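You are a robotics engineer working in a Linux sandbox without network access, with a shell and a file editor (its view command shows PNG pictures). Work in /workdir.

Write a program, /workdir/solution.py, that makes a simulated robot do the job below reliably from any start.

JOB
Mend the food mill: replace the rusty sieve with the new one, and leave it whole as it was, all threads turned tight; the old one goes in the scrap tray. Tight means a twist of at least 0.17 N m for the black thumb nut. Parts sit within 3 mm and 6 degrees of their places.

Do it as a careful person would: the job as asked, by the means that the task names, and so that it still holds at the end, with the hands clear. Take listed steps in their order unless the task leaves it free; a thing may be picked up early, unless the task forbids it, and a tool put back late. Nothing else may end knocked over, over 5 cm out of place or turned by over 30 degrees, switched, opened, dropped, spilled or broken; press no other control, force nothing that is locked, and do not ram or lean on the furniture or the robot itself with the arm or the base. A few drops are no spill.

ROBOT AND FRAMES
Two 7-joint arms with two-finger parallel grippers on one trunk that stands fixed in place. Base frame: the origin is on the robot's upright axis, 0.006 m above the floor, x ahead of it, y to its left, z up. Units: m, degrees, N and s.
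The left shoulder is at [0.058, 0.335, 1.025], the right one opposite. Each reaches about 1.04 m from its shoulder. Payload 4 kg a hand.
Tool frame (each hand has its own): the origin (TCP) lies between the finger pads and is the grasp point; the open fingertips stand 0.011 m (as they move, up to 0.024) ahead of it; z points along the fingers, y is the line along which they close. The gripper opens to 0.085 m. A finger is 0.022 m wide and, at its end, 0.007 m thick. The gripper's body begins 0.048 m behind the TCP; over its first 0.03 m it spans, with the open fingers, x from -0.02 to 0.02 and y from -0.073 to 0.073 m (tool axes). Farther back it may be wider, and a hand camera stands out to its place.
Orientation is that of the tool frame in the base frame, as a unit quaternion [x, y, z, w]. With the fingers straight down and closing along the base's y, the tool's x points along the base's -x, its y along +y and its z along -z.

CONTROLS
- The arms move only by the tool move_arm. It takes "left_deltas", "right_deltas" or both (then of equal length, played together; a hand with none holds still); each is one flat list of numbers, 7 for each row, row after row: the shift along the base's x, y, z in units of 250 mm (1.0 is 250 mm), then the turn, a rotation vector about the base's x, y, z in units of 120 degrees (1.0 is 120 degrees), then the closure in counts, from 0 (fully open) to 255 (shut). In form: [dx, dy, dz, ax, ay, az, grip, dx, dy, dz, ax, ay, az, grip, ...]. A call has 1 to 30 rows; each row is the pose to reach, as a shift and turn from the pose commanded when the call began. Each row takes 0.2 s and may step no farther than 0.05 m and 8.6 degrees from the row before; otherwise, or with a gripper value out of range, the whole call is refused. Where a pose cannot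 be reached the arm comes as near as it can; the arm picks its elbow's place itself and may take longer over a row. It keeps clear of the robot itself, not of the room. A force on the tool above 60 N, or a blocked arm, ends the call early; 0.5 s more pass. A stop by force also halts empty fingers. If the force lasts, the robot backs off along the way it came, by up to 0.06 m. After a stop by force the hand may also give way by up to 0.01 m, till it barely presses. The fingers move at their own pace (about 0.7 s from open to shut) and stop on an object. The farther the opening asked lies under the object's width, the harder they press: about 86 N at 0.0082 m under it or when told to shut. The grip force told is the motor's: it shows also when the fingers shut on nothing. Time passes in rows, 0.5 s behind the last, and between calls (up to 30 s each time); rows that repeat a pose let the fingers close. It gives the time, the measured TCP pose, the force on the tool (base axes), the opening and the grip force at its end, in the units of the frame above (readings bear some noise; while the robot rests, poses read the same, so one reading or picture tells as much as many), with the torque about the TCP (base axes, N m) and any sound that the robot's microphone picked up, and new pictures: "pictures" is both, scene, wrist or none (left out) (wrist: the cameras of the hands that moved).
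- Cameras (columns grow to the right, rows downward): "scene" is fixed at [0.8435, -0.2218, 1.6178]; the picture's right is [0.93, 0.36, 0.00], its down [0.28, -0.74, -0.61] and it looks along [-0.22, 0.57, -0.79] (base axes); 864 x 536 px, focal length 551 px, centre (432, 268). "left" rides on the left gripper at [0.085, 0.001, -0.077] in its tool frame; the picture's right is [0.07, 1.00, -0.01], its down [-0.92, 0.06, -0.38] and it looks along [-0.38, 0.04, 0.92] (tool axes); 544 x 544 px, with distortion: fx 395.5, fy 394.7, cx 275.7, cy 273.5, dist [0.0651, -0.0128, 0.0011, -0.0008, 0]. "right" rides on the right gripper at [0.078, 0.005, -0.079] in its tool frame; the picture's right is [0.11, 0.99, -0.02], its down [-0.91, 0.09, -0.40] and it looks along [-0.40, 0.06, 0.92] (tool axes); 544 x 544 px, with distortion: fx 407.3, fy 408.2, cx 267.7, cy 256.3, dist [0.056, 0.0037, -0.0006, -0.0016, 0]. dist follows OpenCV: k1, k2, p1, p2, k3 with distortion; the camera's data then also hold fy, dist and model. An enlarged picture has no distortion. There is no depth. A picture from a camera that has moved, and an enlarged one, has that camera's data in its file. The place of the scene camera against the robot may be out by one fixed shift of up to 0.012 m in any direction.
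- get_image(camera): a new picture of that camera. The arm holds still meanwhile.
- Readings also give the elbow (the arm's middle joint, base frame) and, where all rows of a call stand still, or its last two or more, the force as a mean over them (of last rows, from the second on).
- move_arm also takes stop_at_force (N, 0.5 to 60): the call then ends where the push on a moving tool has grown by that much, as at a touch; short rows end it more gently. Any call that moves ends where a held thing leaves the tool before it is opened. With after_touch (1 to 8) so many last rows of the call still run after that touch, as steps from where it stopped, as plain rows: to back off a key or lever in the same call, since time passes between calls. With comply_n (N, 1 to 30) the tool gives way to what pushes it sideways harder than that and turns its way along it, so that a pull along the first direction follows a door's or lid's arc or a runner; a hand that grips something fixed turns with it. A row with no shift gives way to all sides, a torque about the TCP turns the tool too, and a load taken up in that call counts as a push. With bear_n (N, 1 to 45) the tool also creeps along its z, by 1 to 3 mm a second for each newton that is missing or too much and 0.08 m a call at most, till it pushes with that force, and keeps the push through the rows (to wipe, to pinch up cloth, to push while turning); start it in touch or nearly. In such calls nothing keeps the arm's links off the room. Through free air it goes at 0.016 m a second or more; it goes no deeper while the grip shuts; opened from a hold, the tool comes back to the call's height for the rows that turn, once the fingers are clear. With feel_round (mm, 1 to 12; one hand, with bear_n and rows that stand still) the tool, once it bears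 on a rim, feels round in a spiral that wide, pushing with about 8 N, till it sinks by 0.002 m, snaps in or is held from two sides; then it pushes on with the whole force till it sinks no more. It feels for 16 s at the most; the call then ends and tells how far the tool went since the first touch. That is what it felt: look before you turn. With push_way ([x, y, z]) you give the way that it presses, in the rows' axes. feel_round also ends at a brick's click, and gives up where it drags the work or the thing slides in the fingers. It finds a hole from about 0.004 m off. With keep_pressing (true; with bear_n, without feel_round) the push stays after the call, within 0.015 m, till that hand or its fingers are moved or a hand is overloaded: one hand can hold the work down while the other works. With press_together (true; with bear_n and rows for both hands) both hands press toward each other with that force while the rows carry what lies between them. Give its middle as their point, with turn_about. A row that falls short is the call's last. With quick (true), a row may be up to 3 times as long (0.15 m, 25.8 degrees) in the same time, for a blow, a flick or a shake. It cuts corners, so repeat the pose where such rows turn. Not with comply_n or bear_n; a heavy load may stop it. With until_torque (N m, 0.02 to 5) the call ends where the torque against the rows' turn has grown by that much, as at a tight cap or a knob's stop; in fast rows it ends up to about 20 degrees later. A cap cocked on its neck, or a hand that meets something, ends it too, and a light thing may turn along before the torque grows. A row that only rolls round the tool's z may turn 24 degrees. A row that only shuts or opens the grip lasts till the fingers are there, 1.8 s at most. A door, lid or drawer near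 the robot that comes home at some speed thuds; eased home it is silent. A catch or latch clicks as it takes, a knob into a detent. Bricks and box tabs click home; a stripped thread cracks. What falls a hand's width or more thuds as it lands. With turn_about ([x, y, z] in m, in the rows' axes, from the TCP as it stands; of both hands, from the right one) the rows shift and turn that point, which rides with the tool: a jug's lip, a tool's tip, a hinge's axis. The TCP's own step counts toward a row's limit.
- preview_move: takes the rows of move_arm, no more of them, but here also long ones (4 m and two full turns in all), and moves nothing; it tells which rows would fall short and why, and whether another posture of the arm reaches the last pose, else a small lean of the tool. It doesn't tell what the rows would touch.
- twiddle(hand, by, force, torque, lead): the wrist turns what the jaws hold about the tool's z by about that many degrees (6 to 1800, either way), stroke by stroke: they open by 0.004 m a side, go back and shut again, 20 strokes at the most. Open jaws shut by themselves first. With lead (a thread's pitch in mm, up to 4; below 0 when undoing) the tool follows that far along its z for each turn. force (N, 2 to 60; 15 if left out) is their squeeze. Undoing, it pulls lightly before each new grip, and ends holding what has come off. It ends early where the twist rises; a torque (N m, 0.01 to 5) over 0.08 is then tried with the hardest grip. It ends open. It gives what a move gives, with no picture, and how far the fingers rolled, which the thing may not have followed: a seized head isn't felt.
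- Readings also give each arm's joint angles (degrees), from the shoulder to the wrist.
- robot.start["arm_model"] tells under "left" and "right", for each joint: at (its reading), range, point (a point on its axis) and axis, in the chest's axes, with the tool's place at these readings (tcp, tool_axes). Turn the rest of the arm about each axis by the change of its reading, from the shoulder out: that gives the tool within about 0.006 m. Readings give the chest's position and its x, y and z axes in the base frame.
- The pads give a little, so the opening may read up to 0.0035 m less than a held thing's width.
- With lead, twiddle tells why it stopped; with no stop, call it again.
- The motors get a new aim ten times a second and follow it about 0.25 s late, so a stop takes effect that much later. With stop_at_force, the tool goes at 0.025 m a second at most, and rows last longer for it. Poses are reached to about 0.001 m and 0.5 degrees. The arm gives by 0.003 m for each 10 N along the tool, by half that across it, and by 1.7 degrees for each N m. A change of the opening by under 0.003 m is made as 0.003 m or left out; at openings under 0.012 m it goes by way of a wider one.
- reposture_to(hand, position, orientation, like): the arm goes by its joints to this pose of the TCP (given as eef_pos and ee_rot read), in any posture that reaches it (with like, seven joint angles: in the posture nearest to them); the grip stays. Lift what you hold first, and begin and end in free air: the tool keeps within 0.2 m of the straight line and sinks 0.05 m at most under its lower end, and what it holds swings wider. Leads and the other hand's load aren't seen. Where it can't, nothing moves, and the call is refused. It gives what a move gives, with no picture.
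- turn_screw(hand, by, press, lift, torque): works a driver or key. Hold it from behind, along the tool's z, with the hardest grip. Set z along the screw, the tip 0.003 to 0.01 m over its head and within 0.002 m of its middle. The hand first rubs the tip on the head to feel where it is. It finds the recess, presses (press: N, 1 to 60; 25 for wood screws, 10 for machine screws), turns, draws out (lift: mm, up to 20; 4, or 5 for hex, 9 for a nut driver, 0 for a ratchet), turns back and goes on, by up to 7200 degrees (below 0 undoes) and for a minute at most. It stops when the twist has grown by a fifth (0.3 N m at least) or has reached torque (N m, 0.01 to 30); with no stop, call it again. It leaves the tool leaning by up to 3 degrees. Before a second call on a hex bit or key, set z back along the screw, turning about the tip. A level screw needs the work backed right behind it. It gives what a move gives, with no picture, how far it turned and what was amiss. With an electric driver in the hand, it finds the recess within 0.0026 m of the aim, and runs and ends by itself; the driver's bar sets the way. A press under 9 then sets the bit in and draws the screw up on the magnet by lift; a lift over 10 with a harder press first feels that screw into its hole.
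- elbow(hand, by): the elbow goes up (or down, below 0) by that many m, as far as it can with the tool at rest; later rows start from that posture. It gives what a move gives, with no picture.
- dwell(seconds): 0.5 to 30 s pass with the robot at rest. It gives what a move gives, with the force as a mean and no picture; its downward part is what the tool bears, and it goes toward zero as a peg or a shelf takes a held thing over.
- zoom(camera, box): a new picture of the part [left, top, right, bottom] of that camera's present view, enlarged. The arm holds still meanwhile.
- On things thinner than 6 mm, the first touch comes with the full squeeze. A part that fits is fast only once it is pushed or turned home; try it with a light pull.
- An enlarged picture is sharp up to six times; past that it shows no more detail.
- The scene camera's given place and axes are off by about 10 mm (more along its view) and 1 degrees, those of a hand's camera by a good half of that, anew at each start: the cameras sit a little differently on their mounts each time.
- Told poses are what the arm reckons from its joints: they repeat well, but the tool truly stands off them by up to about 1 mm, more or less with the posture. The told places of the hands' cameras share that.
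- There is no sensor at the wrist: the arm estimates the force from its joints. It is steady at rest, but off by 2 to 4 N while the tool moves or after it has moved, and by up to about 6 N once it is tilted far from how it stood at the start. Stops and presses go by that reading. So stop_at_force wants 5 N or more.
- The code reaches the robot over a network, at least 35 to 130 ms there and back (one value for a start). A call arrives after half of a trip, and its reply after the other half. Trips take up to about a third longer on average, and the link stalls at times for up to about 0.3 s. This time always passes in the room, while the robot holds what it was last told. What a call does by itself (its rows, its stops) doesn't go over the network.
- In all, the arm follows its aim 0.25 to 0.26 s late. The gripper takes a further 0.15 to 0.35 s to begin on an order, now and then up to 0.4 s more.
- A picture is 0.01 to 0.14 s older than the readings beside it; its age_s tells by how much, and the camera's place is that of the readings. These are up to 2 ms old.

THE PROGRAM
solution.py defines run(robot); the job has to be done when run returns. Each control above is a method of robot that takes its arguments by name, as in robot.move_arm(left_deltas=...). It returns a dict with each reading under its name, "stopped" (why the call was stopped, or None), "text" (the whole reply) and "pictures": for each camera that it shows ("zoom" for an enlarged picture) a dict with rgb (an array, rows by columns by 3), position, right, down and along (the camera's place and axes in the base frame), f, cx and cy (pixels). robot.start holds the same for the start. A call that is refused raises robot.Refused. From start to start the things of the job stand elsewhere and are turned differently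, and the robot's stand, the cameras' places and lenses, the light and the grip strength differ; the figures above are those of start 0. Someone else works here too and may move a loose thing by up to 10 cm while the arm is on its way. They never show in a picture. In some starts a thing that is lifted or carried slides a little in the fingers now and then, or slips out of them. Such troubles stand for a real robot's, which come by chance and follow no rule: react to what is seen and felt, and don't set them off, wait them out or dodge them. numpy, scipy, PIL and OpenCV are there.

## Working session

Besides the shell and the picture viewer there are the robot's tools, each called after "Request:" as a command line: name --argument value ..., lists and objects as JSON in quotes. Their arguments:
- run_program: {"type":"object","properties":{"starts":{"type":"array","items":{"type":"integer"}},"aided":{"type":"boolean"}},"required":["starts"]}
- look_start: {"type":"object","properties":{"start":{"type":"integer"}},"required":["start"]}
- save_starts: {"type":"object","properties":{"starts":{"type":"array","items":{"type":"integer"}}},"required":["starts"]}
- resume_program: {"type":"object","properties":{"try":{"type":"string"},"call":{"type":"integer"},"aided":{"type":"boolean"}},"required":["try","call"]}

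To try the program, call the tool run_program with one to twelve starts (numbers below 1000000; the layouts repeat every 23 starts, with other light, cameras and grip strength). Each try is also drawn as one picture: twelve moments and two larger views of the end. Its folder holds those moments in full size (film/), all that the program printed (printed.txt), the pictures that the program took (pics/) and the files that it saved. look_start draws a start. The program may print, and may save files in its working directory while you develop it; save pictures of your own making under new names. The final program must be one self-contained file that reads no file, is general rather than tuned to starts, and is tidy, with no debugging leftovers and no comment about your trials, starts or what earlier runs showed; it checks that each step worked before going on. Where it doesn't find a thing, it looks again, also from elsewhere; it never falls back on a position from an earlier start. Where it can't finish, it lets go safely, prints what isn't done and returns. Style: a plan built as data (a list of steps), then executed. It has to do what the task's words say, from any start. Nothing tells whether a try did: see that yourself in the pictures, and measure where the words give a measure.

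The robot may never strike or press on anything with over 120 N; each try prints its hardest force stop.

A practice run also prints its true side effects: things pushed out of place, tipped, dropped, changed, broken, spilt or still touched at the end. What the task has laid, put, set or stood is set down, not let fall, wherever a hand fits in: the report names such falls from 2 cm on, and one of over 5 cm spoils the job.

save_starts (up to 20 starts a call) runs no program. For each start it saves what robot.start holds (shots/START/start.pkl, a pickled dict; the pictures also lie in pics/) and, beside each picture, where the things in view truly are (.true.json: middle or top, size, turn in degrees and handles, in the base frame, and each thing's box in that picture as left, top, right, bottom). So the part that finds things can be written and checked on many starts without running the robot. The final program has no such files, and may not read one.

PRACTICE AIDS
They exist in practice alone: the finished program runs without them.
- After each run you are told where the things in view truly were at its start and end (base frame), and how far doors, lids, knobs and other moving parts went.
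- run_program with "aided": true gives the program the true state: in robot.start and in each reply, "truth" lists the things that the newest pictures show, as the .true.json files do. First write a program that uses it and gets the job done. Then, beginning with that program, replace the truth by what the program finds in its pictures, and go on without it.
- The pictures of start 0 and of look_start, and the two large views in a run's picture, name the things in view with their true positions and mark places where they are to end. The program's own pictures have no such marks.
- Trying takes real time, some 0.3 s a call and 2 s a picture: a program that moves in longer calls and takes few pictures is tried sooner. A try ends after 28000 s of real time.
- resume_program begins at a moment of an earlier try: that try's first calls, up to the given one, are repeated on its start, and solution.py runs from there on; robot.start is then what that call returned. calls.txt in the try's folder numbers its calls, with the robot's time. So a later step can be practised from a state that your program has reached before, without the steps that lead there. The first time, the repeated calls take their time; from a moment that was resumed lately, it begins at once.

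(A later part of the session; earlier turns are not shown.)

```bash
cd /workdir; mkdir -p v; cat > sheet.py <<'E'
import sys
from PIL import Image, ImageDraw
def sheet(files,out,cols=3,w=640,labels=None):
    ims=[Image.open(f).convert('RGB') if isinstance(f,str) else Image.fromarray(f) for f in files]
    h=max(int(im.height*w/im.width) for im in ims)
    rows=(len(ims)+cols-1)//cols
    S=Image.new('RGB',(cols*w,rows*h))
    for i,im in enumerate(ims):
        im=im.resize((w,int(im.height*w/im.width)),Image.LANCZOS)
        ImageDraw.Draw(im).text((4,4),labels[i] if labels else (files[i][-34:] if isinstance(files[i],str) else str(i)),fill=(255,255,0))
        S.paste(im,((i%cols)*w,(i//cols)*h))
    S.save(out)
if __name__=='__main__':
    sheet(sys.argv[4:],sys.argv[1],int(sys.argv[2]),int(sys.argv[3]))
E
python3 sheet.py v/a.jpg 3 640 $(for i in 1 2 3 4 5 6 7 8 9 10 11 12; do echo shots/$i/pics/000_scene.png; done); python3 sheet.py v/b.jpg 3 640 $(for i in 13 14 15 16 17 18 19 20 21 22; do echo shots/$i/pics/000_scene.png; done)
```

```text
(no output)
```

View /workdir/v/a.jpg

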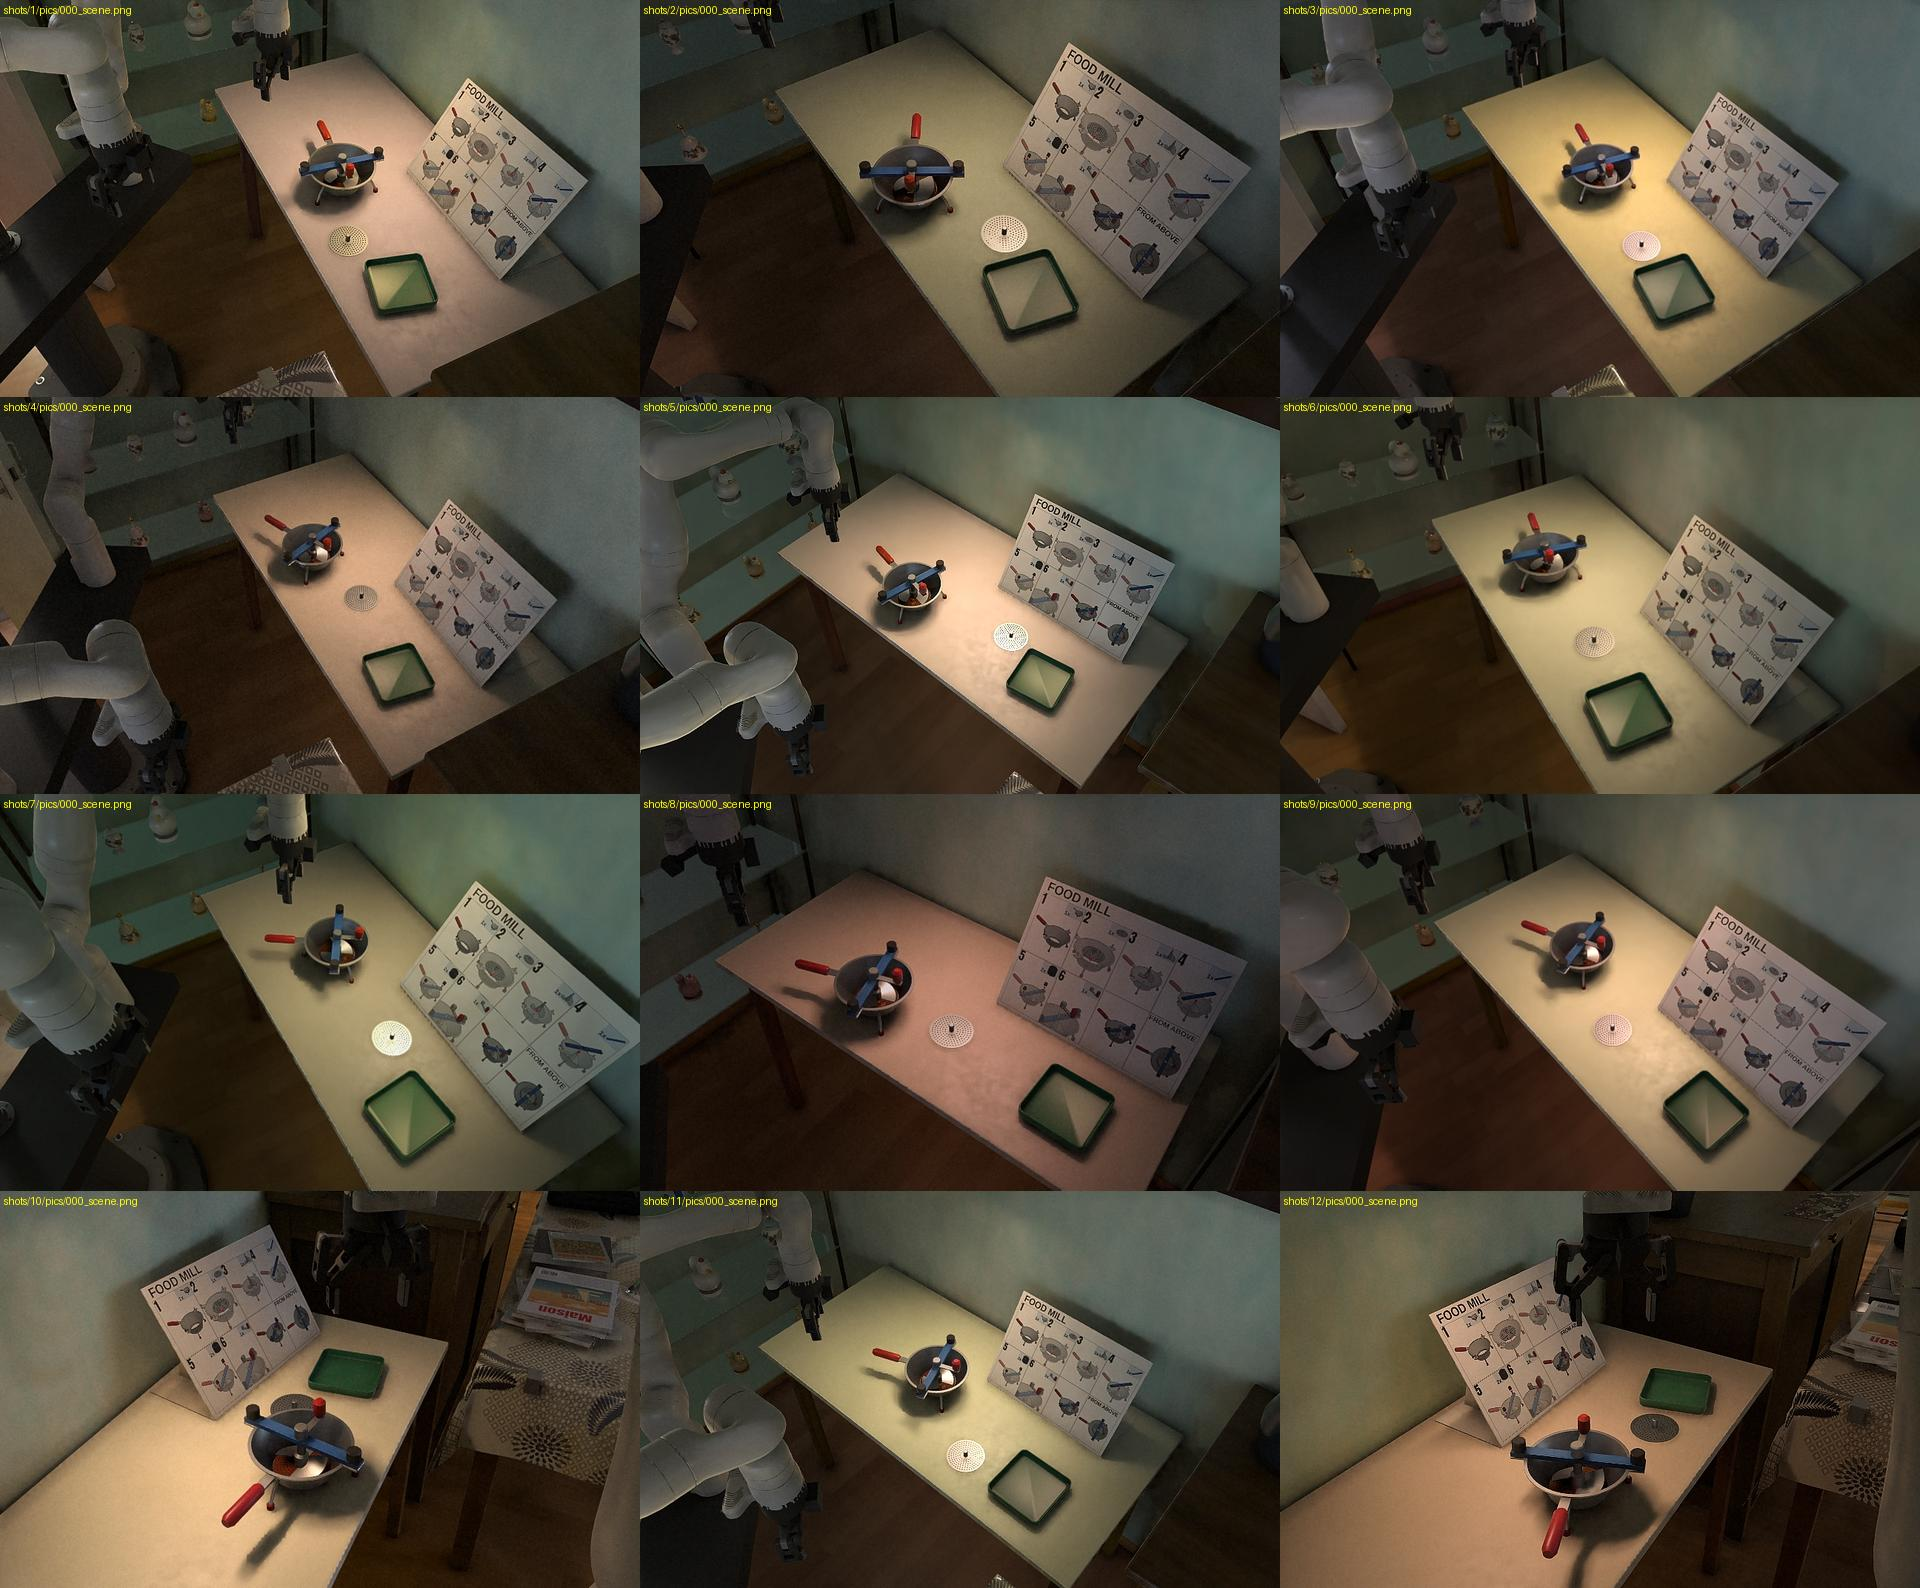

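View /workdir/v/b.jpg

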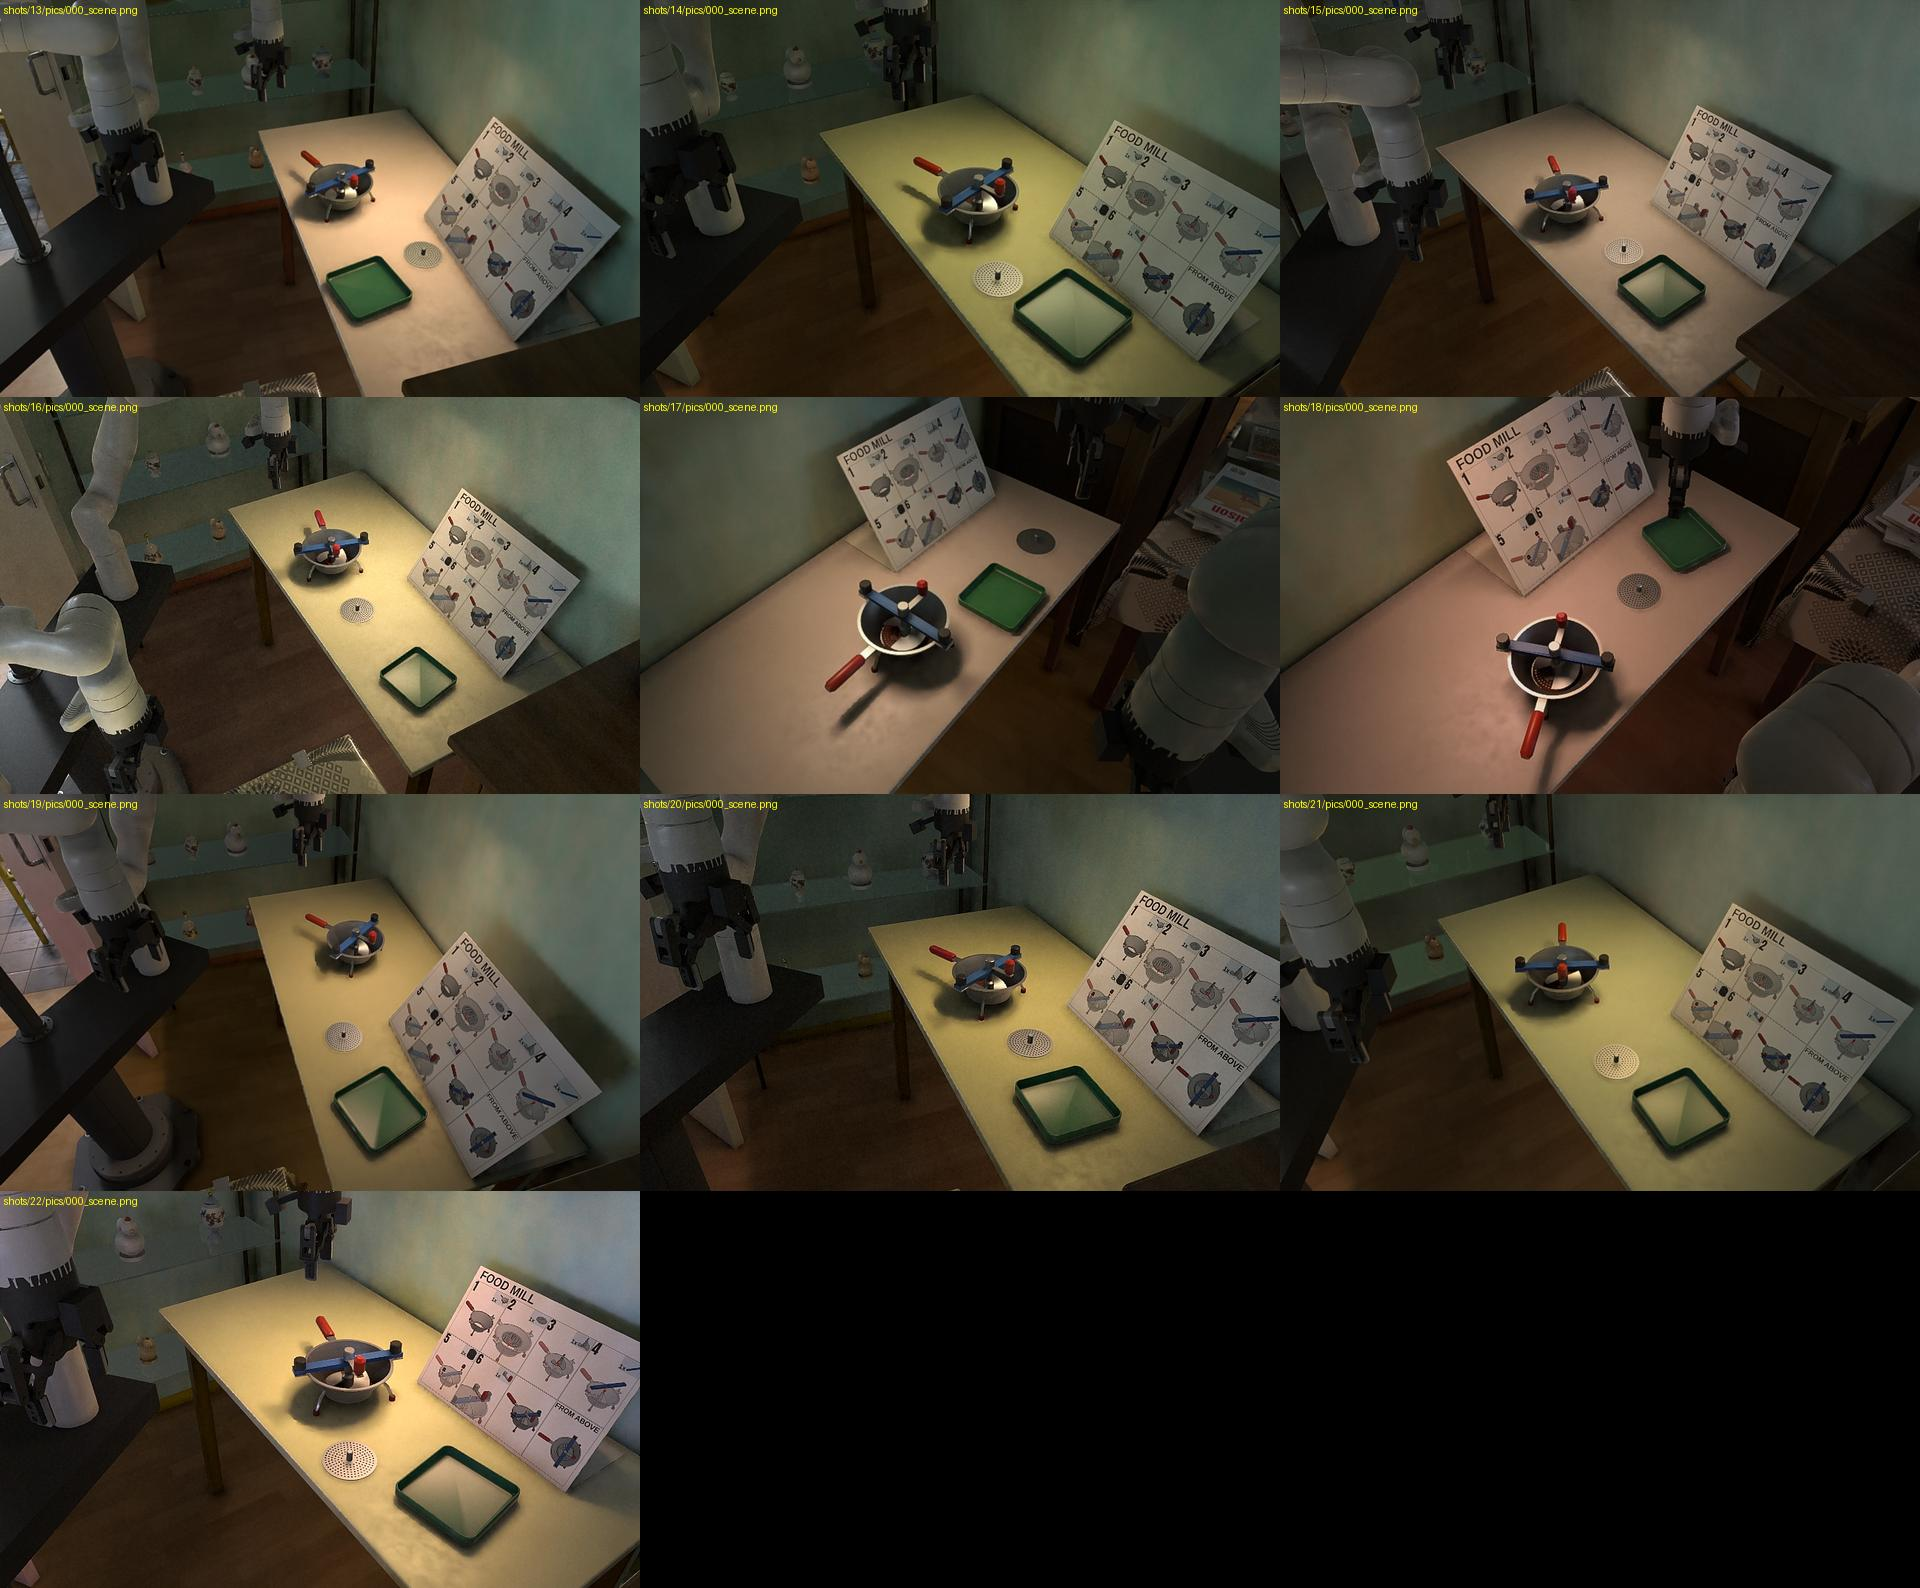

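```bash
cd /workdir; cat > lib0.py <<'E'
import numpy as np, pickle
from PIL import Image
from scipy.spatial.transform import Rotation as Rot
DOWN=Rot.from_quat([0,1,0,0])
def down(yaw): return Rot.from_euler('z',yaw,degrees=True)*DOWN
class Arm:
    def __init__(s,robot,side):
        s.r=robot;s.side=side;s.last=robot.start;s.grip=0
        s.sync()
    def sync(s):
        s.p=np.array(s.last[s.side+'_eef_pos']);s.R=Rot.from_quat(s.last[s.side+'_ee_rot'])
    def g(s,k): return s.last[s.side+'_'+k]
    def rows(s,rows,**k):
        s.last=s.r.move_arm(**{s.side+'_deltas':[float(x) for r in rows for x in r]},**k); return s.last
    def go(s,p=None,R=None,grip=None,step=0.04,hold=0,**k):
        p=s.p if p is None else np.array(p,float);R=s.R if R is None else R
        if grip is not None: s.grip=grip
        d=p-s.p;rv=(R*s.R.inv()).as_rotvec(degrees=True)
        n=int(max(1,np.ceil(np.linalg.norm(d)/step),np.ceil(np.linalg.norm(rv)/8)))
        rows=[[*(d*i/n/.25),*(rv*i/n/120),s.grip] for i in list(range(1,n+1))+[n]*hold]
        r=s.rows(rows,**k)
        if r['stopped']: print('STOP',r['stopped']); s.sync()
        else: s.p=p;s.R=R
        return r
    def say(s,tag=''):
        print(tag,'|',' ; '.join(l for l in s.last['text'].split('\n') if not l.startswith(('right_' if s.side=='left' else 'left_','chest',s.side+'_elbow'))))
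def T(r,name): return [t for t in r['truth'] if t['name']==name]
def save(pic,name):
    Image.fromarray(pic['rgb']).save(name+'.png'); pickle.dump(pic,open(name+'.pkl','wb'))
def proj(pic,P):
    d=np.array(P)-pic['position'];z=d@pic['along']
    return np.array([pic['cx']+pic['f']*(d@pic['right'])/z,pic['cy']+pic['f']*(d@pic['down'])/z])
E
cat lib0.py > solution.py; cat >> solution.py <<'E'
def run(robot):
    st=robot.start
    print(st['truth'])
    z=robot.zoom(camera='scene',box=[560,90,864,420]); print(z['text']); print({k:(v if k!='rgb' else v.shape) for k,v in z['pictures']['zoom'].items()})
    save(z['pictures']['zoom'],'leaf')
    z=robot.zoom(camera='scene',box=[385,160,555,310]); save(z['pictures']['zoom'],'mill')
    a=Arm(robot,'left')
    c=np.array(T(st,'mill paddle')[0]['centre'])
    r=a.go(c+[0.0,0,0.16],pictures='wrist'); a.say(); save(r['pictures']['left'],'top')
    u=proj(r['pictures']['left'],c+[0,0,0.03])
    z=robot.zoom(camera='left',box=[u[0]-90,u[1]-90,u[0]+90,u[1]+90]); save(z['pictures']['zoom'],'topz');print(z['text']); print({k:(v if k!='rgb' else v.shape) for k,v in z['pictures']['zoom'].items()})
    R=Rot.from_euler('y',-35,degrees=True)*down(0)
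    r=a.go(c+[-0.14,0,0.09],R,pictures='wrist'); a.say(); save(r['pictures']['left'],'side')
    u=proj(r['pictures']['left'],c+[0,0,0.03])
    z=robot.zoom(camera='left',box=[u[0]-90,u[1]-90,u[0]+90,u[1]+90]); save(z['pictures']['zoom'],'sidez')
    a.go(c+[-0.14,0,0.25],down(0))
    R=Rot.from_euler('z',45,degrees=True)*Rot.from_euler('y',-40,degrees=True)*down(0)
    r=a.go([0.70,0.40,1.0],R,pictures='wrist');save(r['pictures']['left'],'leaf2')
E
```

```text
(no output)
```

Request:
run_program --starts '[22]' --aided true

```text
start 22: the program ran to its end; ended at 12 s after 8 calls; force stops 0; side effects: none; picture: runs/003_start22/film.png
truly, at the start (base frame, m): food mill bowl middle [0.519, 0.638, 0.763], turned -56.0 degrees; new sieve middle [0.608, 0.393, 0.725], turned -70.0 degrees; mill paddle middle [0.551, 0.59, 0.777], turned -56.0 degrees; blue mill bridge middle [0.551, 0.591, 0.797], turned -56.0 degrees; black thumb nut middle [0.465, 0.532, 0.812], turned -56.0 degrees; black thumb nut middle [0.638, 0.649, 0.814], turned 46.0 degrees; mill crank middle [0.568, 0.566, 0.825], turned -56.0 degrees; rusty sieve middle [0.551, 0.591, 0.745], turned -56.0 degrees; scrap top [0.807, 0.363, 0.717], turned -29.0 degrees; tablecloth clip middle [0.645, -0.016, 0.735], turned 51.0 degrees
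truly, at the end (base frame, m): food mill bowl middle [0.519, 0.638, 0.763], turned -56.0 degrees; new sieve middle [0.608, 0.393, 0.725], turned -70.0 degrees; mill paddle middle [0.551, 0.59, 0.777], turned -56.0 degrees; blue mill bridge middle [0.551, 0.591, 0.797], turned -56.0 degrees; black thumb nut middle [0.465, 0.532, 0.812], turned -56.0 degrees; black thumb nut middle [0.638, 0.649, 0.814], turned 46.0 degrees; mill crank middle [0.568, 0.566, 0.825], turned -56.0 degrees; rusty sieve middle [0.551, 0.591, 0.745], turned -56.0 degrees; scrap top [0.807, 0.363, 0.717], turned -29.0 degrees; scrap tray middle [0.807, 0.363, 0.724], turned -29.0 degrees; leaflet middle [0.896, 0.619, 0.836], turned -40.0 degrees; tablecloth clip middle [0.645, -0.016, 0.735], turned 51.0 degrees
608, 0.393, 0.725], 'size': [0.104, 0.104, 0.024], 'yaw': -70.0, 'tilt': 0, 'foot_top_z': [0.713, 0.737]}, {'name': 'mill paddle', 'centre': [0.551, 0.59, 0.777], 'size': [0.094, 0.094, 0.082], 'yaw': -56.0, 'tilt': 0, 'foot_top_z': [0.735, 0.818]}, {'name': 'blue mill bridge', 'centre': [0.551, 0.591, 0.797], 'size': [0.022, 0.237, 0.01], 'yaw': -56.0, 'tilt': 0, 'foot_top_z': [0.792, 0.802]}, {'name': 'black thumb nut', 'centre': [0.465, 0.532, 0.812], 'size': [0.026, 0.026, 0.02], 'yaw': -56.0, 'tilt': 0, 'foot_top_z': [0.802, 0.822]}, {'name': 'black thumb nut', 'centre': [0.638, 0.649, 0.814], 'size': [0.026, 0.026, 0.02], 'yaw': 46.0, 'tilt': 0, 'foot_top_z': [0.804, 0.824]}, {'name': 'mill crank', 'centre': [0.568, 0.566, 0.825], 'size': [0.083, 0.024, 0.042], 'yaw': -56.0, 'tilt': 0, 'foot_top_z': [0.804, 0.846]}, {'name': 'rusty sieve', 'centre': [0.551, 0.591, 0.745], 'size': [0.104, 0.104, 0.024], 'yaw': -56.0, 'tilt': 0, 'foot_top_z': [0.733, 0.757]}, {'name': 'scrap', 'top':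 [0.807, 0.363, 0.717], 'size': [0.154, 0.154], 'yaw': -29.0}, {'name': 'tablecloth clip', 'centre': [0.645, -0.016, 0.735], 'size': [0.03, 0.042, 0.04], 'yaw': 51.0, 'tilt': 0, 'foot_top_z': [0.715, 0.755]}]
1.62 times; it has an f, cx and cy of its own
{'position': array([ 0.7639, -0.3263,  1.4426]), 'right': array([0.9594, 0.2821, 0.    ]), 'down': array([ 0.1713, -0.5827, -0.7944]), 'along': array([-0.2241,  0.7622, -0.6074]), 'f': 1195.8, 'cx': 162.3, 'cy': 289.1, 'age_s': 0.032, 'rgb': (536, 864, 3)}
 | clock: 2.0 ; left_eef_pos: [0.5513, 0.5903, 0.936] ; left_ee_rot: [0.0, 1.0, 0.0, -0.002] ; left_ft_force: [-0.1, -0.9, 1.0] ; left_torque: [0.13, 0.04, -0.04] ; left_width: 0.0851 ; left_grip_force: 0.0 ; left_joint angles: [-9.8, 41.1, 34.9, 72.7, -23.0, 73.2, -135.5] ; left joints allow a turn about the tool's z of: [360.0, -60.0]
3.03 times; it has an f, cx and cy of its own
{'position': array([0.4765, 0.5863, 1.0087]), 'right': array([-0.0078,  0.9989,  0.0458]), 'down': array([ 0.9166, -0.0112,  0.3998]), 'along': array([ 0.3999,  0.0451, -0.9155]), 'f': 1149.0, 'cx': 305.7, 'cy': 337.7, 'age_s': 0.025, 'rgb': (544, 544, 3)}
 | clock: 5.0 ; left_eef_pos: [0.4108, 0.5899, 0.8669] ; left_ee_rot: [0.0, 0.954, 0.001, 0.301] ; left_ft_force: [2.0, -1.2, 1.9] ; left_torque: [0.18, 0.28, 0.12] ; left_width: 0.0851 ; left_grip_force: 0.2 ; left_joint angles: [-67.4, 26.3, -14.2, 129.5, -80.7, 22.3, -48.4] ; left joints allow a turn about the tool's z of: [360.0, -130.0]
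```

```bash
cd /workdir; ls runs/003_start22 runs/003_start22/*/; cat runs/003_start22/calls.txt | cut -c1-200; d=runs/003_start22; python3 sheet.py v/a.jpg 3 640 $d/mill.png $d/top.png $d/topz.png $d/side.png $d/sidez.png $d/leaf2.png
```

```text
runs/003_start22:
calls.txt
film
film.png
leaf.pkl
leaf.png
leaf2.pkl
leaf2.png
mill.pkl
mill.png
pics
printed.txt
side.pkl
side.png
sidez.pkl
sidez.png
solution.py
top.pkl
top.png
topz.pkl
topz.png

runs/003_start22/film/:
00_0s.png
01_0s.png
02_5s.png
03_5s.png
04_5s.png
05_5s.png
06_12s.png
07_12s.png
08_12s.png
09_12s.png
10_12s.png
11_12s.png

runs/003_start22/pics/:
000_left.json
000_left.png
000_right.json
000_right.png
000_scene.json
000_scene.png
001_zoom.json
001_zoom.png
002_zoom.json
002_zoom.png
003_left.json
003_left.png
004_zoom.json
004_zoom.png
005_left.json
005_left.png
007_zoom.json
007_zoom.png
009_left.json
009_left.png
1 0.1 s zoom
2 0.5 s zoom
3 2.0 s move_arm
4 2.3 s zoom
5 5.0 s move_arm
6 5.3 s zoom
7 8.8 s move_arm
8 12.1 s move_arm
```

View /workdir/v/a.jpg

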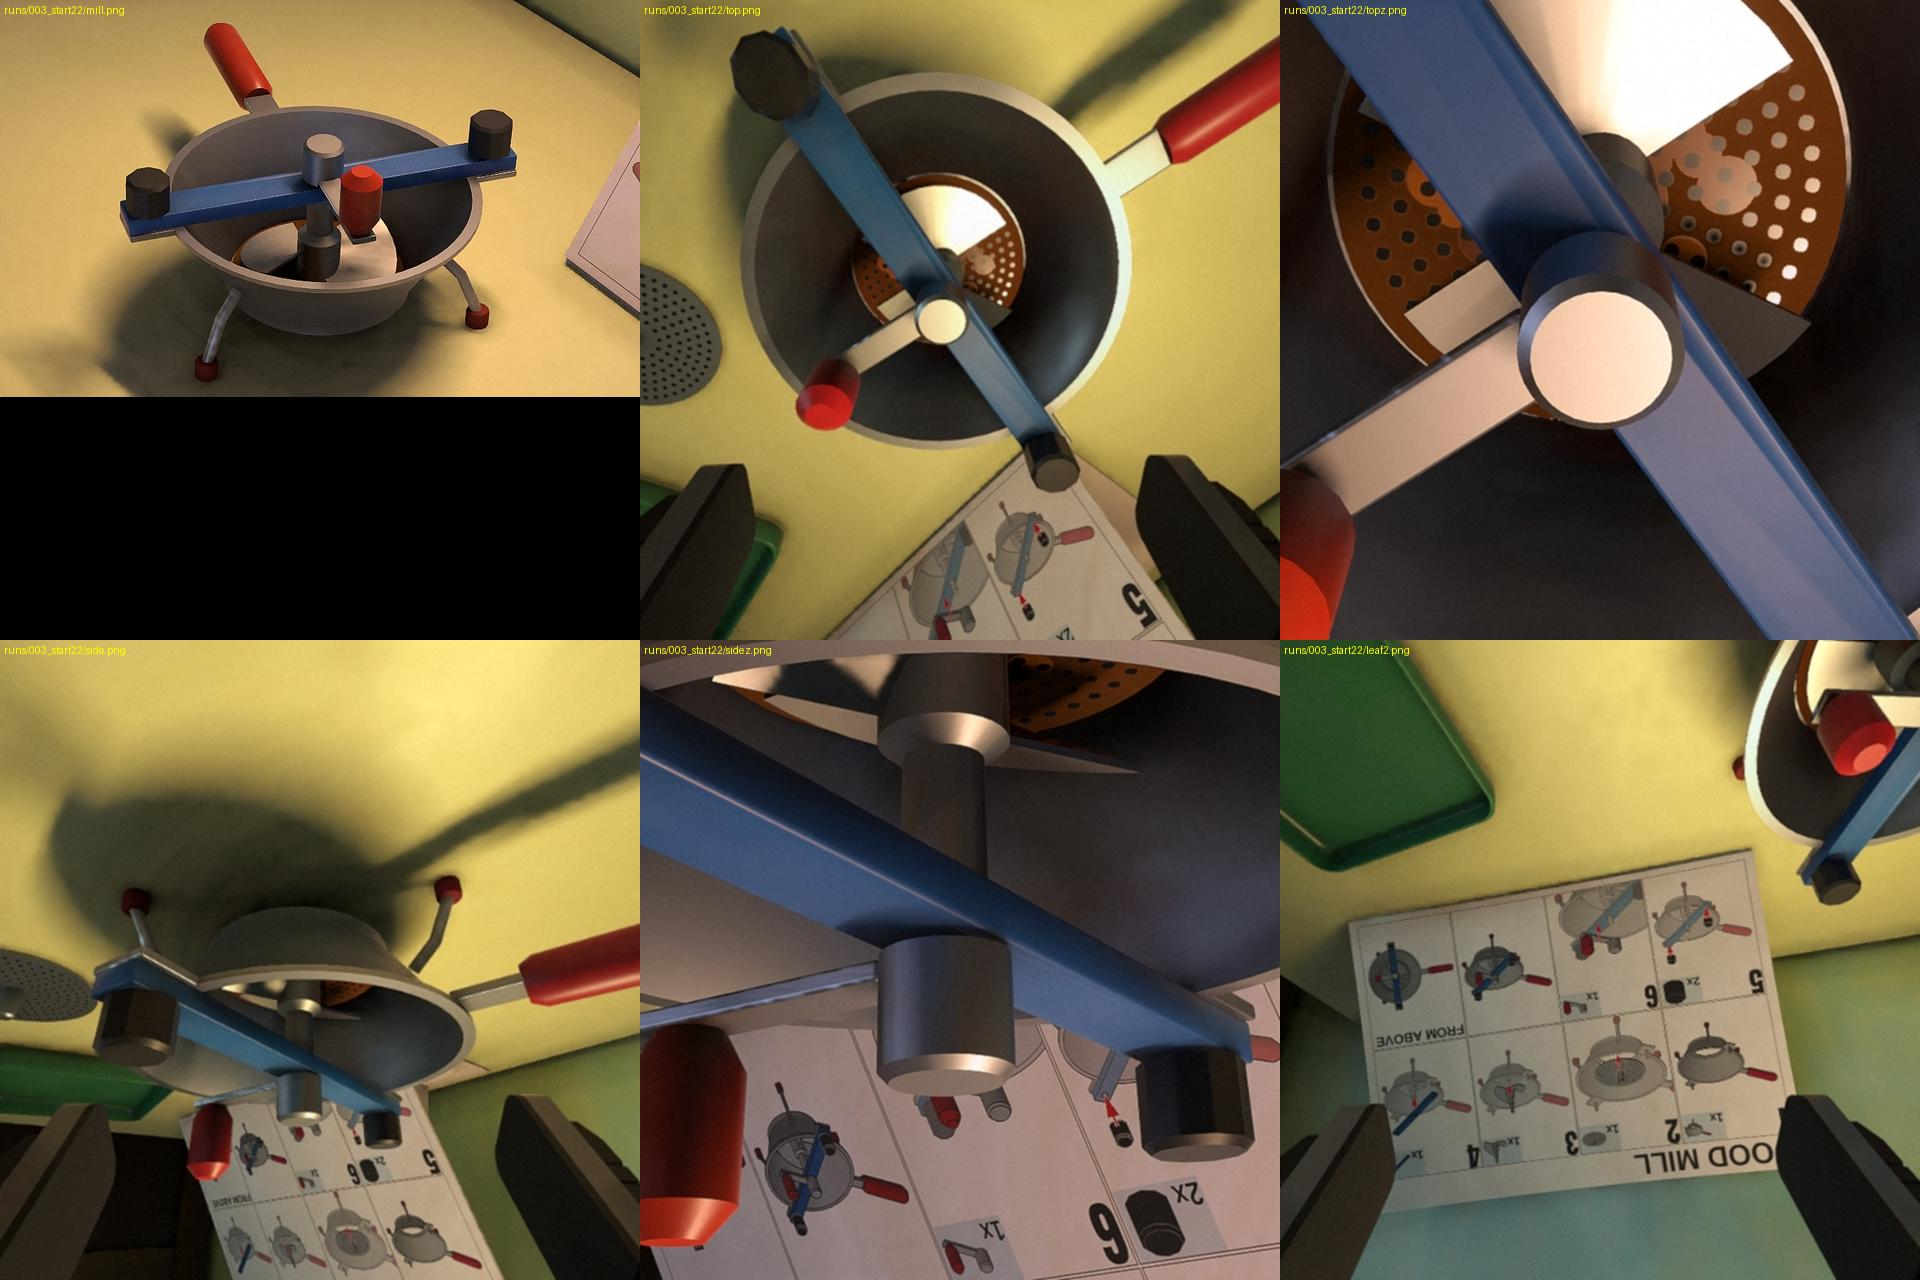

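```bash
cd /workdir; cat lib0.py > solution.py; cat >> solution.py <<'E'
def zoomat(robot,a,P,half,name):
    r=robot.get_image(camera=a.side); pic=r['pictures'][a.side]; save(pic,name+'_w')
    u=proj(pic,P)
    z=robot.zoom(camera=a.side,box=[u[0]-half,u[1]-half,u[0]+half,u[1]+half]); save(z['pictures']['zoom'],name)
def run(robot):
    st=robot.start
    a=Arm(robot,'left')
    R=Rot.from_euler('z',50,degrees=True)*Rot.from_euler('y',-20,degrees=True)*down(0)
    r=a.go([0.76,0.46,1.0],R,pictures='wrist');save(r['pictures']['left'],'leaf2')
    for i,b in enumerate([[20,150,280,410],[260,150,520,410]]):
        z=robot.zoom(camera='left',box=b); save(z['pictures']['zoom'],'leafz%d'%i)
    c=np.array(T(st,'mill paddle')[0]['centre']); yaw=T(st,'mill paddle')[0]['yaw']
    cr=T(st,'mill crank')[0]; table=T(st,'new sieve')[0]['foot_top_z'][0]
    c=np.array([0.5513,0.5906,0])
    Z=np.array([0,0,1.])
    R=down(yaw)
    a.go(c+Z*0.93,R,grip=130);a.say('above')
    z0=cr['foot_top_z'][0]
    a.go(c+Z*(z0+0.05));a.say('above')
    a.go(c+Z*(z0+0.028),stop_at_force=6);a.say('at')
    a.go(grip=200,hold=4);a.say('gripped')
    zoomat(robot,a,a.p,90,'g1')
    for i in range(8):
        a.go(a.p+Z*0.002,hold=2);a.say('pull')
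    a.go(a.p+Z*0.06,hold=2);a.say('up')
    zoomat(robot,a,c+Z*0.81,70,'g2')
    print(robot.get_image(camera='scene')['truth'])
    z=robot.zoom(camera='scene',box=[385,130,555,280]); save(z['pictures']['zoom'],'mill')
E
```

```text
(no output)
```

Request:
run_program --starts '[22]' --aided true

```text
start 22: the program crashed; ended at 12 s after 9 calls; force stops 0; side effects: none; picture: runs/004_start22/film.png
truly, at the start (base frame, m): food mill bowl middle [0.519, 0.638, 0.763], turned -56.0 degrees; new sieve middle [0.608, 0.393, 0.725], turned -70.0 degrees; mill paddle middle [0.551, 0.59, 0.777], turned -56.0 degrees; blue mill bridge middle [0.551, 0.591, 0.797], turned -56.0 degrees; black thumb nut middle [0.465, 0.532, 0.812], turned -56.0 degrees; black thumb nut middle [0.638, 0.649, 0.814], turned 46.0 degrees; mill crank middle [0.568, 0.566, 0.825], turned -56.0 degrees; rusty sieve middle [0.551, 0.591, 0.745], turned -56.0 degrees; scrap top [0.807, 0.363, 0.717], turned -29.0 degrees; tablecloth clip middle [0.645, -0.016, 0.735], turned 51.0 degrees
truly, at the end (base frame, m): food mill bowl middle [0.519, 0.638, 0.763], turned -56.0 degrees; new sieve middle [0.608, 0.393, 0.725], turned -70.0 degrees; mill paddle middle [0.551, 0.59, 0.777], turned -56.0 degrees; blue mill bridge middle [0.551, 0.591, 0.797], turned -56.0 degrees; black thumb nut middle [0.465, 0.532, 0.812], turned -56.0 degrees; black thumb nut middle [0.638, 0.649, 0.814], turned 46.0 degrees; mill crank middle [0.568, 0.566, 0.825], turned -56.0 degrees; rusty sieve middle [0.551, 0.591, 0.745], turned -56.0 degrees; scrap top [0.807, 0.363, 0.717], turned -29.0 degrees; leaflet middle [0.896, 0.619, 0.836], turned -40.0 degrees; scrap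 tray middle [0.807, 0.363, 0.724], turned -29.0 degrees; tablecloth clip middle [0.645, -0.016, 0.735], turned 51.0 degrees
above | clock: 7.3 ; left_eef_pos: [0.4978, 0.6125, 0.9329] ; left_ee_rot: [0.543, 0.839, 0.0, -0.034] ; left_ft_force: [2.6, 0.4, -0.3] ; left_torque: [0.01, 0.43, 0.11] ; left_width: 0.0413 ; left_grip_force: 0.2 ; left_joint angles: [6.6, 63.7, 93.8, 80.3, -60.7, 96.3, -37.4] ; left joints allow a turn about the tool's z of: [300.0, -140.0]
above | clock: 8.3 ; left_eef_pos: [0.4985, 0.6122, 0.8569] ; left_ee_rot: [0.543, 0.839, 0.001, -0.036] ; left_ft_force: [1.8, 0.4, 1.6] ; left_torque: [-0.16, 0.31, 0.08] ; left_width: 0.0413 ; left_grip_force: 0.0 ; left_joint angles: [7.3, 69.8, 90.1, 86.2, -66.1, 89.7, -34.9] ; left joints allow a turn about the tool's z of: [300.0, -140.0]
at | clock: 9.8 ; left_eef_pos: [0.4983, 0.6121, 0.8348] ; left_ee_rot: [0.543, 0.839, 0.001, -0.036] ; left_ft_force: [0.1, 0.0, 1.7] ; left_torque: [-0.06, -0.04, 0.19] ; left_width: 0.0413 ; left_grip_force: 0.1 ; left_joint angles: [7.3, 71.4, 88.4, 87.5, -67.5, 87.6, -34.4] ; left joints allow a turn about the tool's z of: [300.0, -140.0]
gripped | clock: 11.8 ; left_eef_pos: [0.4983, 0.612, 0.8348] ; left_ee_rot: [0.543, 0.839, 0.001, -0.037] ; left_ft_force: [0.1, 0.0, 1.7] ; left_mean force: [0.15, 0.0, 1.77] ; left_torque: [-0.06, -0.04, 0.19] ; left_width: 0.0185 ; left_grip_force: 0.1 ; left_joint angles: [7.3, 71.4, 88.4, 87.6, -67.5, 87.6, -34.4] ; left joints allow a turn about the tool's z of: [300.0, -140.0]
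Traceback (most recent call last):
  File "solution.py", line 54, in run
    zoomat(robot,a,a.p,90,'g1')
    ~~~~~~^^^^^^^^^^^^^^^^^^^^^
  File "solution.py", line 36, in zoomat
    z=robot.zoom(camera=a.side,box=[u[0]-half,u[1]-half,u[0]+half,u[1]+half]); save(z['pictures']['zoom'],name)
Refused: 630.5787973995416 is not a number from 0 to 544
```

```bash
cd /workdir; cat > lib0.py <<'E'
import numpy as np, pickle
from PIL import Image
from scipy.spatial.transform import Rotation as Rot
DOWN=Rot.from_quat([0,1,0,0]); Z=np.array([0,0,1.])
def down(yaw): return Rot.from_euler('z',yaw,degrees=True)*DOWN
class Arm:
    def __init__(s,robot,side):
        s.r=robot;s.side=side;s.last=robot.start;s.grip=0
    @property
    def p(s): return np.array(s.last[s.side+'_eef_pos'])
    @property
    def R(s): return Rot.from_quat(s.last[s.side+'_ee_rot'])
    def g(s,k): return s.last[s.side+'_'+k]
    def rows(s,rows,**k):
        s.last=s.r.move_arm(**{s.side+'_deltas':[float(x) for r in rows for x in r]},**k); return s.last
    def by(s,d=(0,0,0),rv=(0,0,0),grip=None,step=0.04,hold=0,astep=8,**k):
        if grip is not None: s.grip=grip
        d=np.array(d,float);rv=np.array(rv,float)
        n=int(max(1,np.ceil(np.linalg.norm(d)/step),np.ceil(np.linalg.norm(rv)/astep)))
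        return s.rows([[*(d*i/n/.25),*(rv*i/n/120),s.grip] for i in list(range(1,n+1))+[n]*hold],**k)
    def go(s,p=None,R=None,**k):
        p=s.p if p is None else np.array(p,float);R=s.R if R is None else R
        return s.by(p-s.p,(R*s.R.inv()).as_rotvec(degrees=True),**k)
    def say(s,tag=''):
        o='right_' if s.side=='left' else 'left_'
        print(tag,'|',' ; '.join(l.replace(s.side+'_','') for l in s.last['text'].split('\n') if not l.startswith((o,'chest',s.side+'_elbow',s.side+'_joint',s.side+' joints',s.side+'_mean'))))
def T(r,name): return [t for t in r['truth'] if t['name']==name]
def truth(robot,*names):
    for t in robot.get_image(camera='scene')['truth']:
        if any(n in t['name'] for n in names): print('   T',t['name'],t['centre'],t['yaw'],t.get('tilt'),t['foot_top_z'],{k:v for k,v in t.items() if k not in('name','centre','yaw','tilt','foot_top_z','size','box')})
def save(pic,name):
    Image.fromarray(pic['rgb']).save(name+'.png'); pickle.dump(pic,open(name+'.pkl','wb'))
def proj(pic,P):
    d=np.array(P)-pic['position'];z=d@pic['along']
    return np.array([pic['cx']+pic['f']*(d@pic['right'])/z,pic['cy']+pic['f']*(d@pic['down'])/z])
def zoomat(robot,cam,P,half,name):
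    r=robot.get_image(camera=cam); pic=r['pictures'][cam]; save(pic,name+'_w')
    h,w=pic['rgb'].shape[:2]
    u=np.clip(proj(pic,P),half,[w-half,h-half])
    z=robot.zoom(camera=cam,box=[u[0]-half,u[1]-half,u[0]+half,u[1]+half]); save(z['pictures']['zoom'],name)
E
cat lib0.py > solution.py; cat >> solution.py <<'E'
def run(robot):
    st=robot.start
    a=Arm(robot,'left')
    yaw=-56
    cr=T(st,'mill crank')[0]; table=T(st,'new sieve')[0]['foot_top_z'][0]
    c=np.array([0.5513,0.5906,0])
    R=down(yaw)
    a.go(c+Z*0.93,R,grip=130);a.say('above')
    z0=cr['foot_top_z'][0]
    a.go(c+Z*(z0+0.06),R);a.say('above')
    a.go(c+Z*(z0+0.028),R,stop_at_force=6);a.say('at')
    a.by(grip=200,hold=1);a.say('gripped')
    zoomat(robot,'left',a.p,90,'g1')
    for i in range(8):
        a.by(Z*0.002,hold=1);a.say('pull')
    a.by(Z*0.06,hold=2);a.say('up')
    zoomat(robot,'left',c+Z*0.81,70,'g2')
    truth(robot,'mill')
    z=robot.zoom(camera='scene',box=[385,130,555,280]); save(z['pictures']['zoom'],'mill')
E
```

```text
(no output)
```

Request:
run_program --starts '[22]' --aided true

```text
start 22: the program ran to its end; ended at 18 s after 19 calls; force stops 0; side effects: fm crank is still touched; picture: runs/005_start22/film.png
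truly, at the start (base frame, m): food mill bowl middle [0.519, 0.638, 0.763], turned -56.0 degrees; new sieve middle [0.608, 0.393, 0.725], turned -70.0 degrees; mill paddle middle [0.551, 0.59, 0.777], turned -56.0 degrees; blue mill bridge middle [0.551, 0.591, 0.797], turned -56.0 degrees; black thumb nut middle [0.465, 0.532, 0.812], turned -56.0 degrees; black thumb nut middle [0.638, 0.649, 0.814], turned 46.0 degrees; mill crank middle [0.568, 0.566, 0.825], turned -56.0 degrees; rusty sieve middle [0.551, 0.591, 0.745], turned -56.0 degrees; scrap top [0.807, 0.363, 0.717], turned -29.0 degrees; tablecloth clip middle [0.645, -0.016, 0.735], turned 51.0 degrees
truly, at the end (base frame, m): food mill bowl middle [0.52, 0.637, 0.835], turned -56.0 degrees; new sieve middle [0.608, 0.393, 0.725], turned -70.0 degrees; mill paddle middle [0.551, 0.59, 0.853], turned -56.0 degrees; blue mill bridge middle [0.551, 0.591, 0.872], turned -56.0 degrees; black thumb nut middle [0.464, 0.533, 0.887], turned -56.0 degrees; black thumb nut middle [0.638, 0.65, 0.888], turned 46.0 degrees; mill crank middle [0.568, 0.566, 0.901], turned -56.0 degrees; rusty sieve middle [0.552, 0.59, 0.819], turned -56.0 degrees; scrap top [0.807, 0.363, 0.717], turned -29.0 degrees; leaflet middle [0.896, 0.619, 0.836], turned -40.0 degrees; scrap tray middle [0.807, 0.363, 0.724], turned -29.0 degrees; tablecloth clip middle [0.645, -0.016, 0.735], turned 51.0 degrees
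3 ; eef_pos: [0.5517, 0.5906, 0.8648] ; ee_rot: [0.47, 0.883, -0.001, 0.0] ; ft_force: [-0.5, 0.2, 2.5] ; torque: [-0.01, -0.06, 0.03] ; width: 0.0413 ; grip_force: 0.0
at | clock: 5.3 ; eef_pos: [0.5502, 0.5902, 0.8314] ; ee_rot: [0.47, 0.883, -0.001, 0.0] ; ft_force: [-0.2, 1.6, 1.6] ; torque: [-0.14, -0.02, 0.06] ; width: 0.0413 ; grip_force: 0.0
gripped | clock: 7.5 ; eef_pos: [0.5513, 0.5903, 0.8317] ; ee_rot: [0.47, 0.883, -0.001, 0.0] ; ft_force: [0.4, 0.6, 1.7] ; torque: [-0.02, 0.09, 0.03] ; width: 0.0241 ; grip_force: 45.8
pull | clock: 9.0 ; eef_pos: [0.5513, 0.5904, 0.8328] ; ee_rot: [0.47, 0.883, 0.0, -0.001] ; ft_force: [2.0, 0.6, -1.3] ; torque: [-0.02, 0.33, 0.0] ; width: 0.0241 ; grip_force: 45.5
pull | clock: 10.0 ; eef_pos: [0.5506, 0.5905, 0.8334] ; ee_rot: [0.47, 0.883, -0.002, -0.001] ; ft_force: [2.2, 1.0, -5.5] ; torque: [-0.01, 0.39, 0.0] ; width: 0.0241 ; grip_force: 45.9
pull | clock: 11.0 ; eef_pos: [0.5511, 0.5904, 0.8357] ; ee_rot: [0.469, 0.883, -0.002, 0.001] ; ft_force: [1.7, -0.1, -5.6] ; torque: [-0.07, 0.17, 0.0] ; width: 0.0241 ; grip_force: 45.9
pull | clock: 12.0 ; eef_pos: [0.5512, 0.5904, 0.8374] ; ee_rot: [0.469, 0.883, -0.002, 0.001] ; ft_force: [0.3, 0.6, -6.8] ; torque: [-0.23, -0.06, 0.0] ; width: 0.0241 ; grip_force: 45.4
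pull | clock: 13.0 ; eef_pos: [0.5512, 0.5906, 0.8393] ; ee_rot: [0.469, 0.883, -0.002, 0.001] ; ft_force: [0.5, -0.4, -7.0] ; torque: [-0.03, -0.07, -0.03] ; width: 0.0241 ; grip_force: 45.7
pull | clock: 14.0 ; eef_pos: [0.5513, 0.5907, 0.841] ; ee_rot: [0.469, 0.883, -0.002, 0.001] ; ft_force: [-0.2, -1.0, -7.9] ; torque: [0.03, -0.19, 0.0] ; width: 0.0241 ; grip_force: 45.4
pull | clock: 15.1 ; eef_pos: [0.5512, 0.5905, 0.8427] ; ee_rot: [0.469, 0.883, -0.002, 0.001] ; ft_force: [0.4, -1.9, -8.4] ; torque: [0.1, -0.13, -0.02] ; width: 0.0241 ; grip_force: 45.5
pull | clock: 16.0 ; eef_pos: [0.5513, 0.5902, 0.8468] ; ee_rot: [0.469, 0.883, -0.002, 0.001] ; ft_force: [0.7, 0.4, -7.1] ; torque: [-0.19, -0.04, 0.01] ; width: 0.0241 ; grip_force: 45.6
up | clock: 17.4 ; eef_pos: [0.5512, 0.5899, 0.9074] ; ee_rot: [0.469, 0.883, -0.002, 0.001] ; ft_force: [0.6, -0.5, -5.6] ; torque: [0.06, -0.01, 0.08] ; width: 0.0241 ; grip_force: 45.4
   T food mill bowl [0.52, 0.637, 0.835] -56.0 2 [0.78, 0.89] {}
   T mill paddle [0.551, 0.59, 0.853] -56.0 0 [0.811, 0.894] {}
   T blue mill bridge [0.551, 0.591, 0.872] -56.0 2 [0.867, 0.878] {}
   T mill crank [0.568, 0.566, 0.901] -56.0 0 [0.88, 0.922] {}
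```

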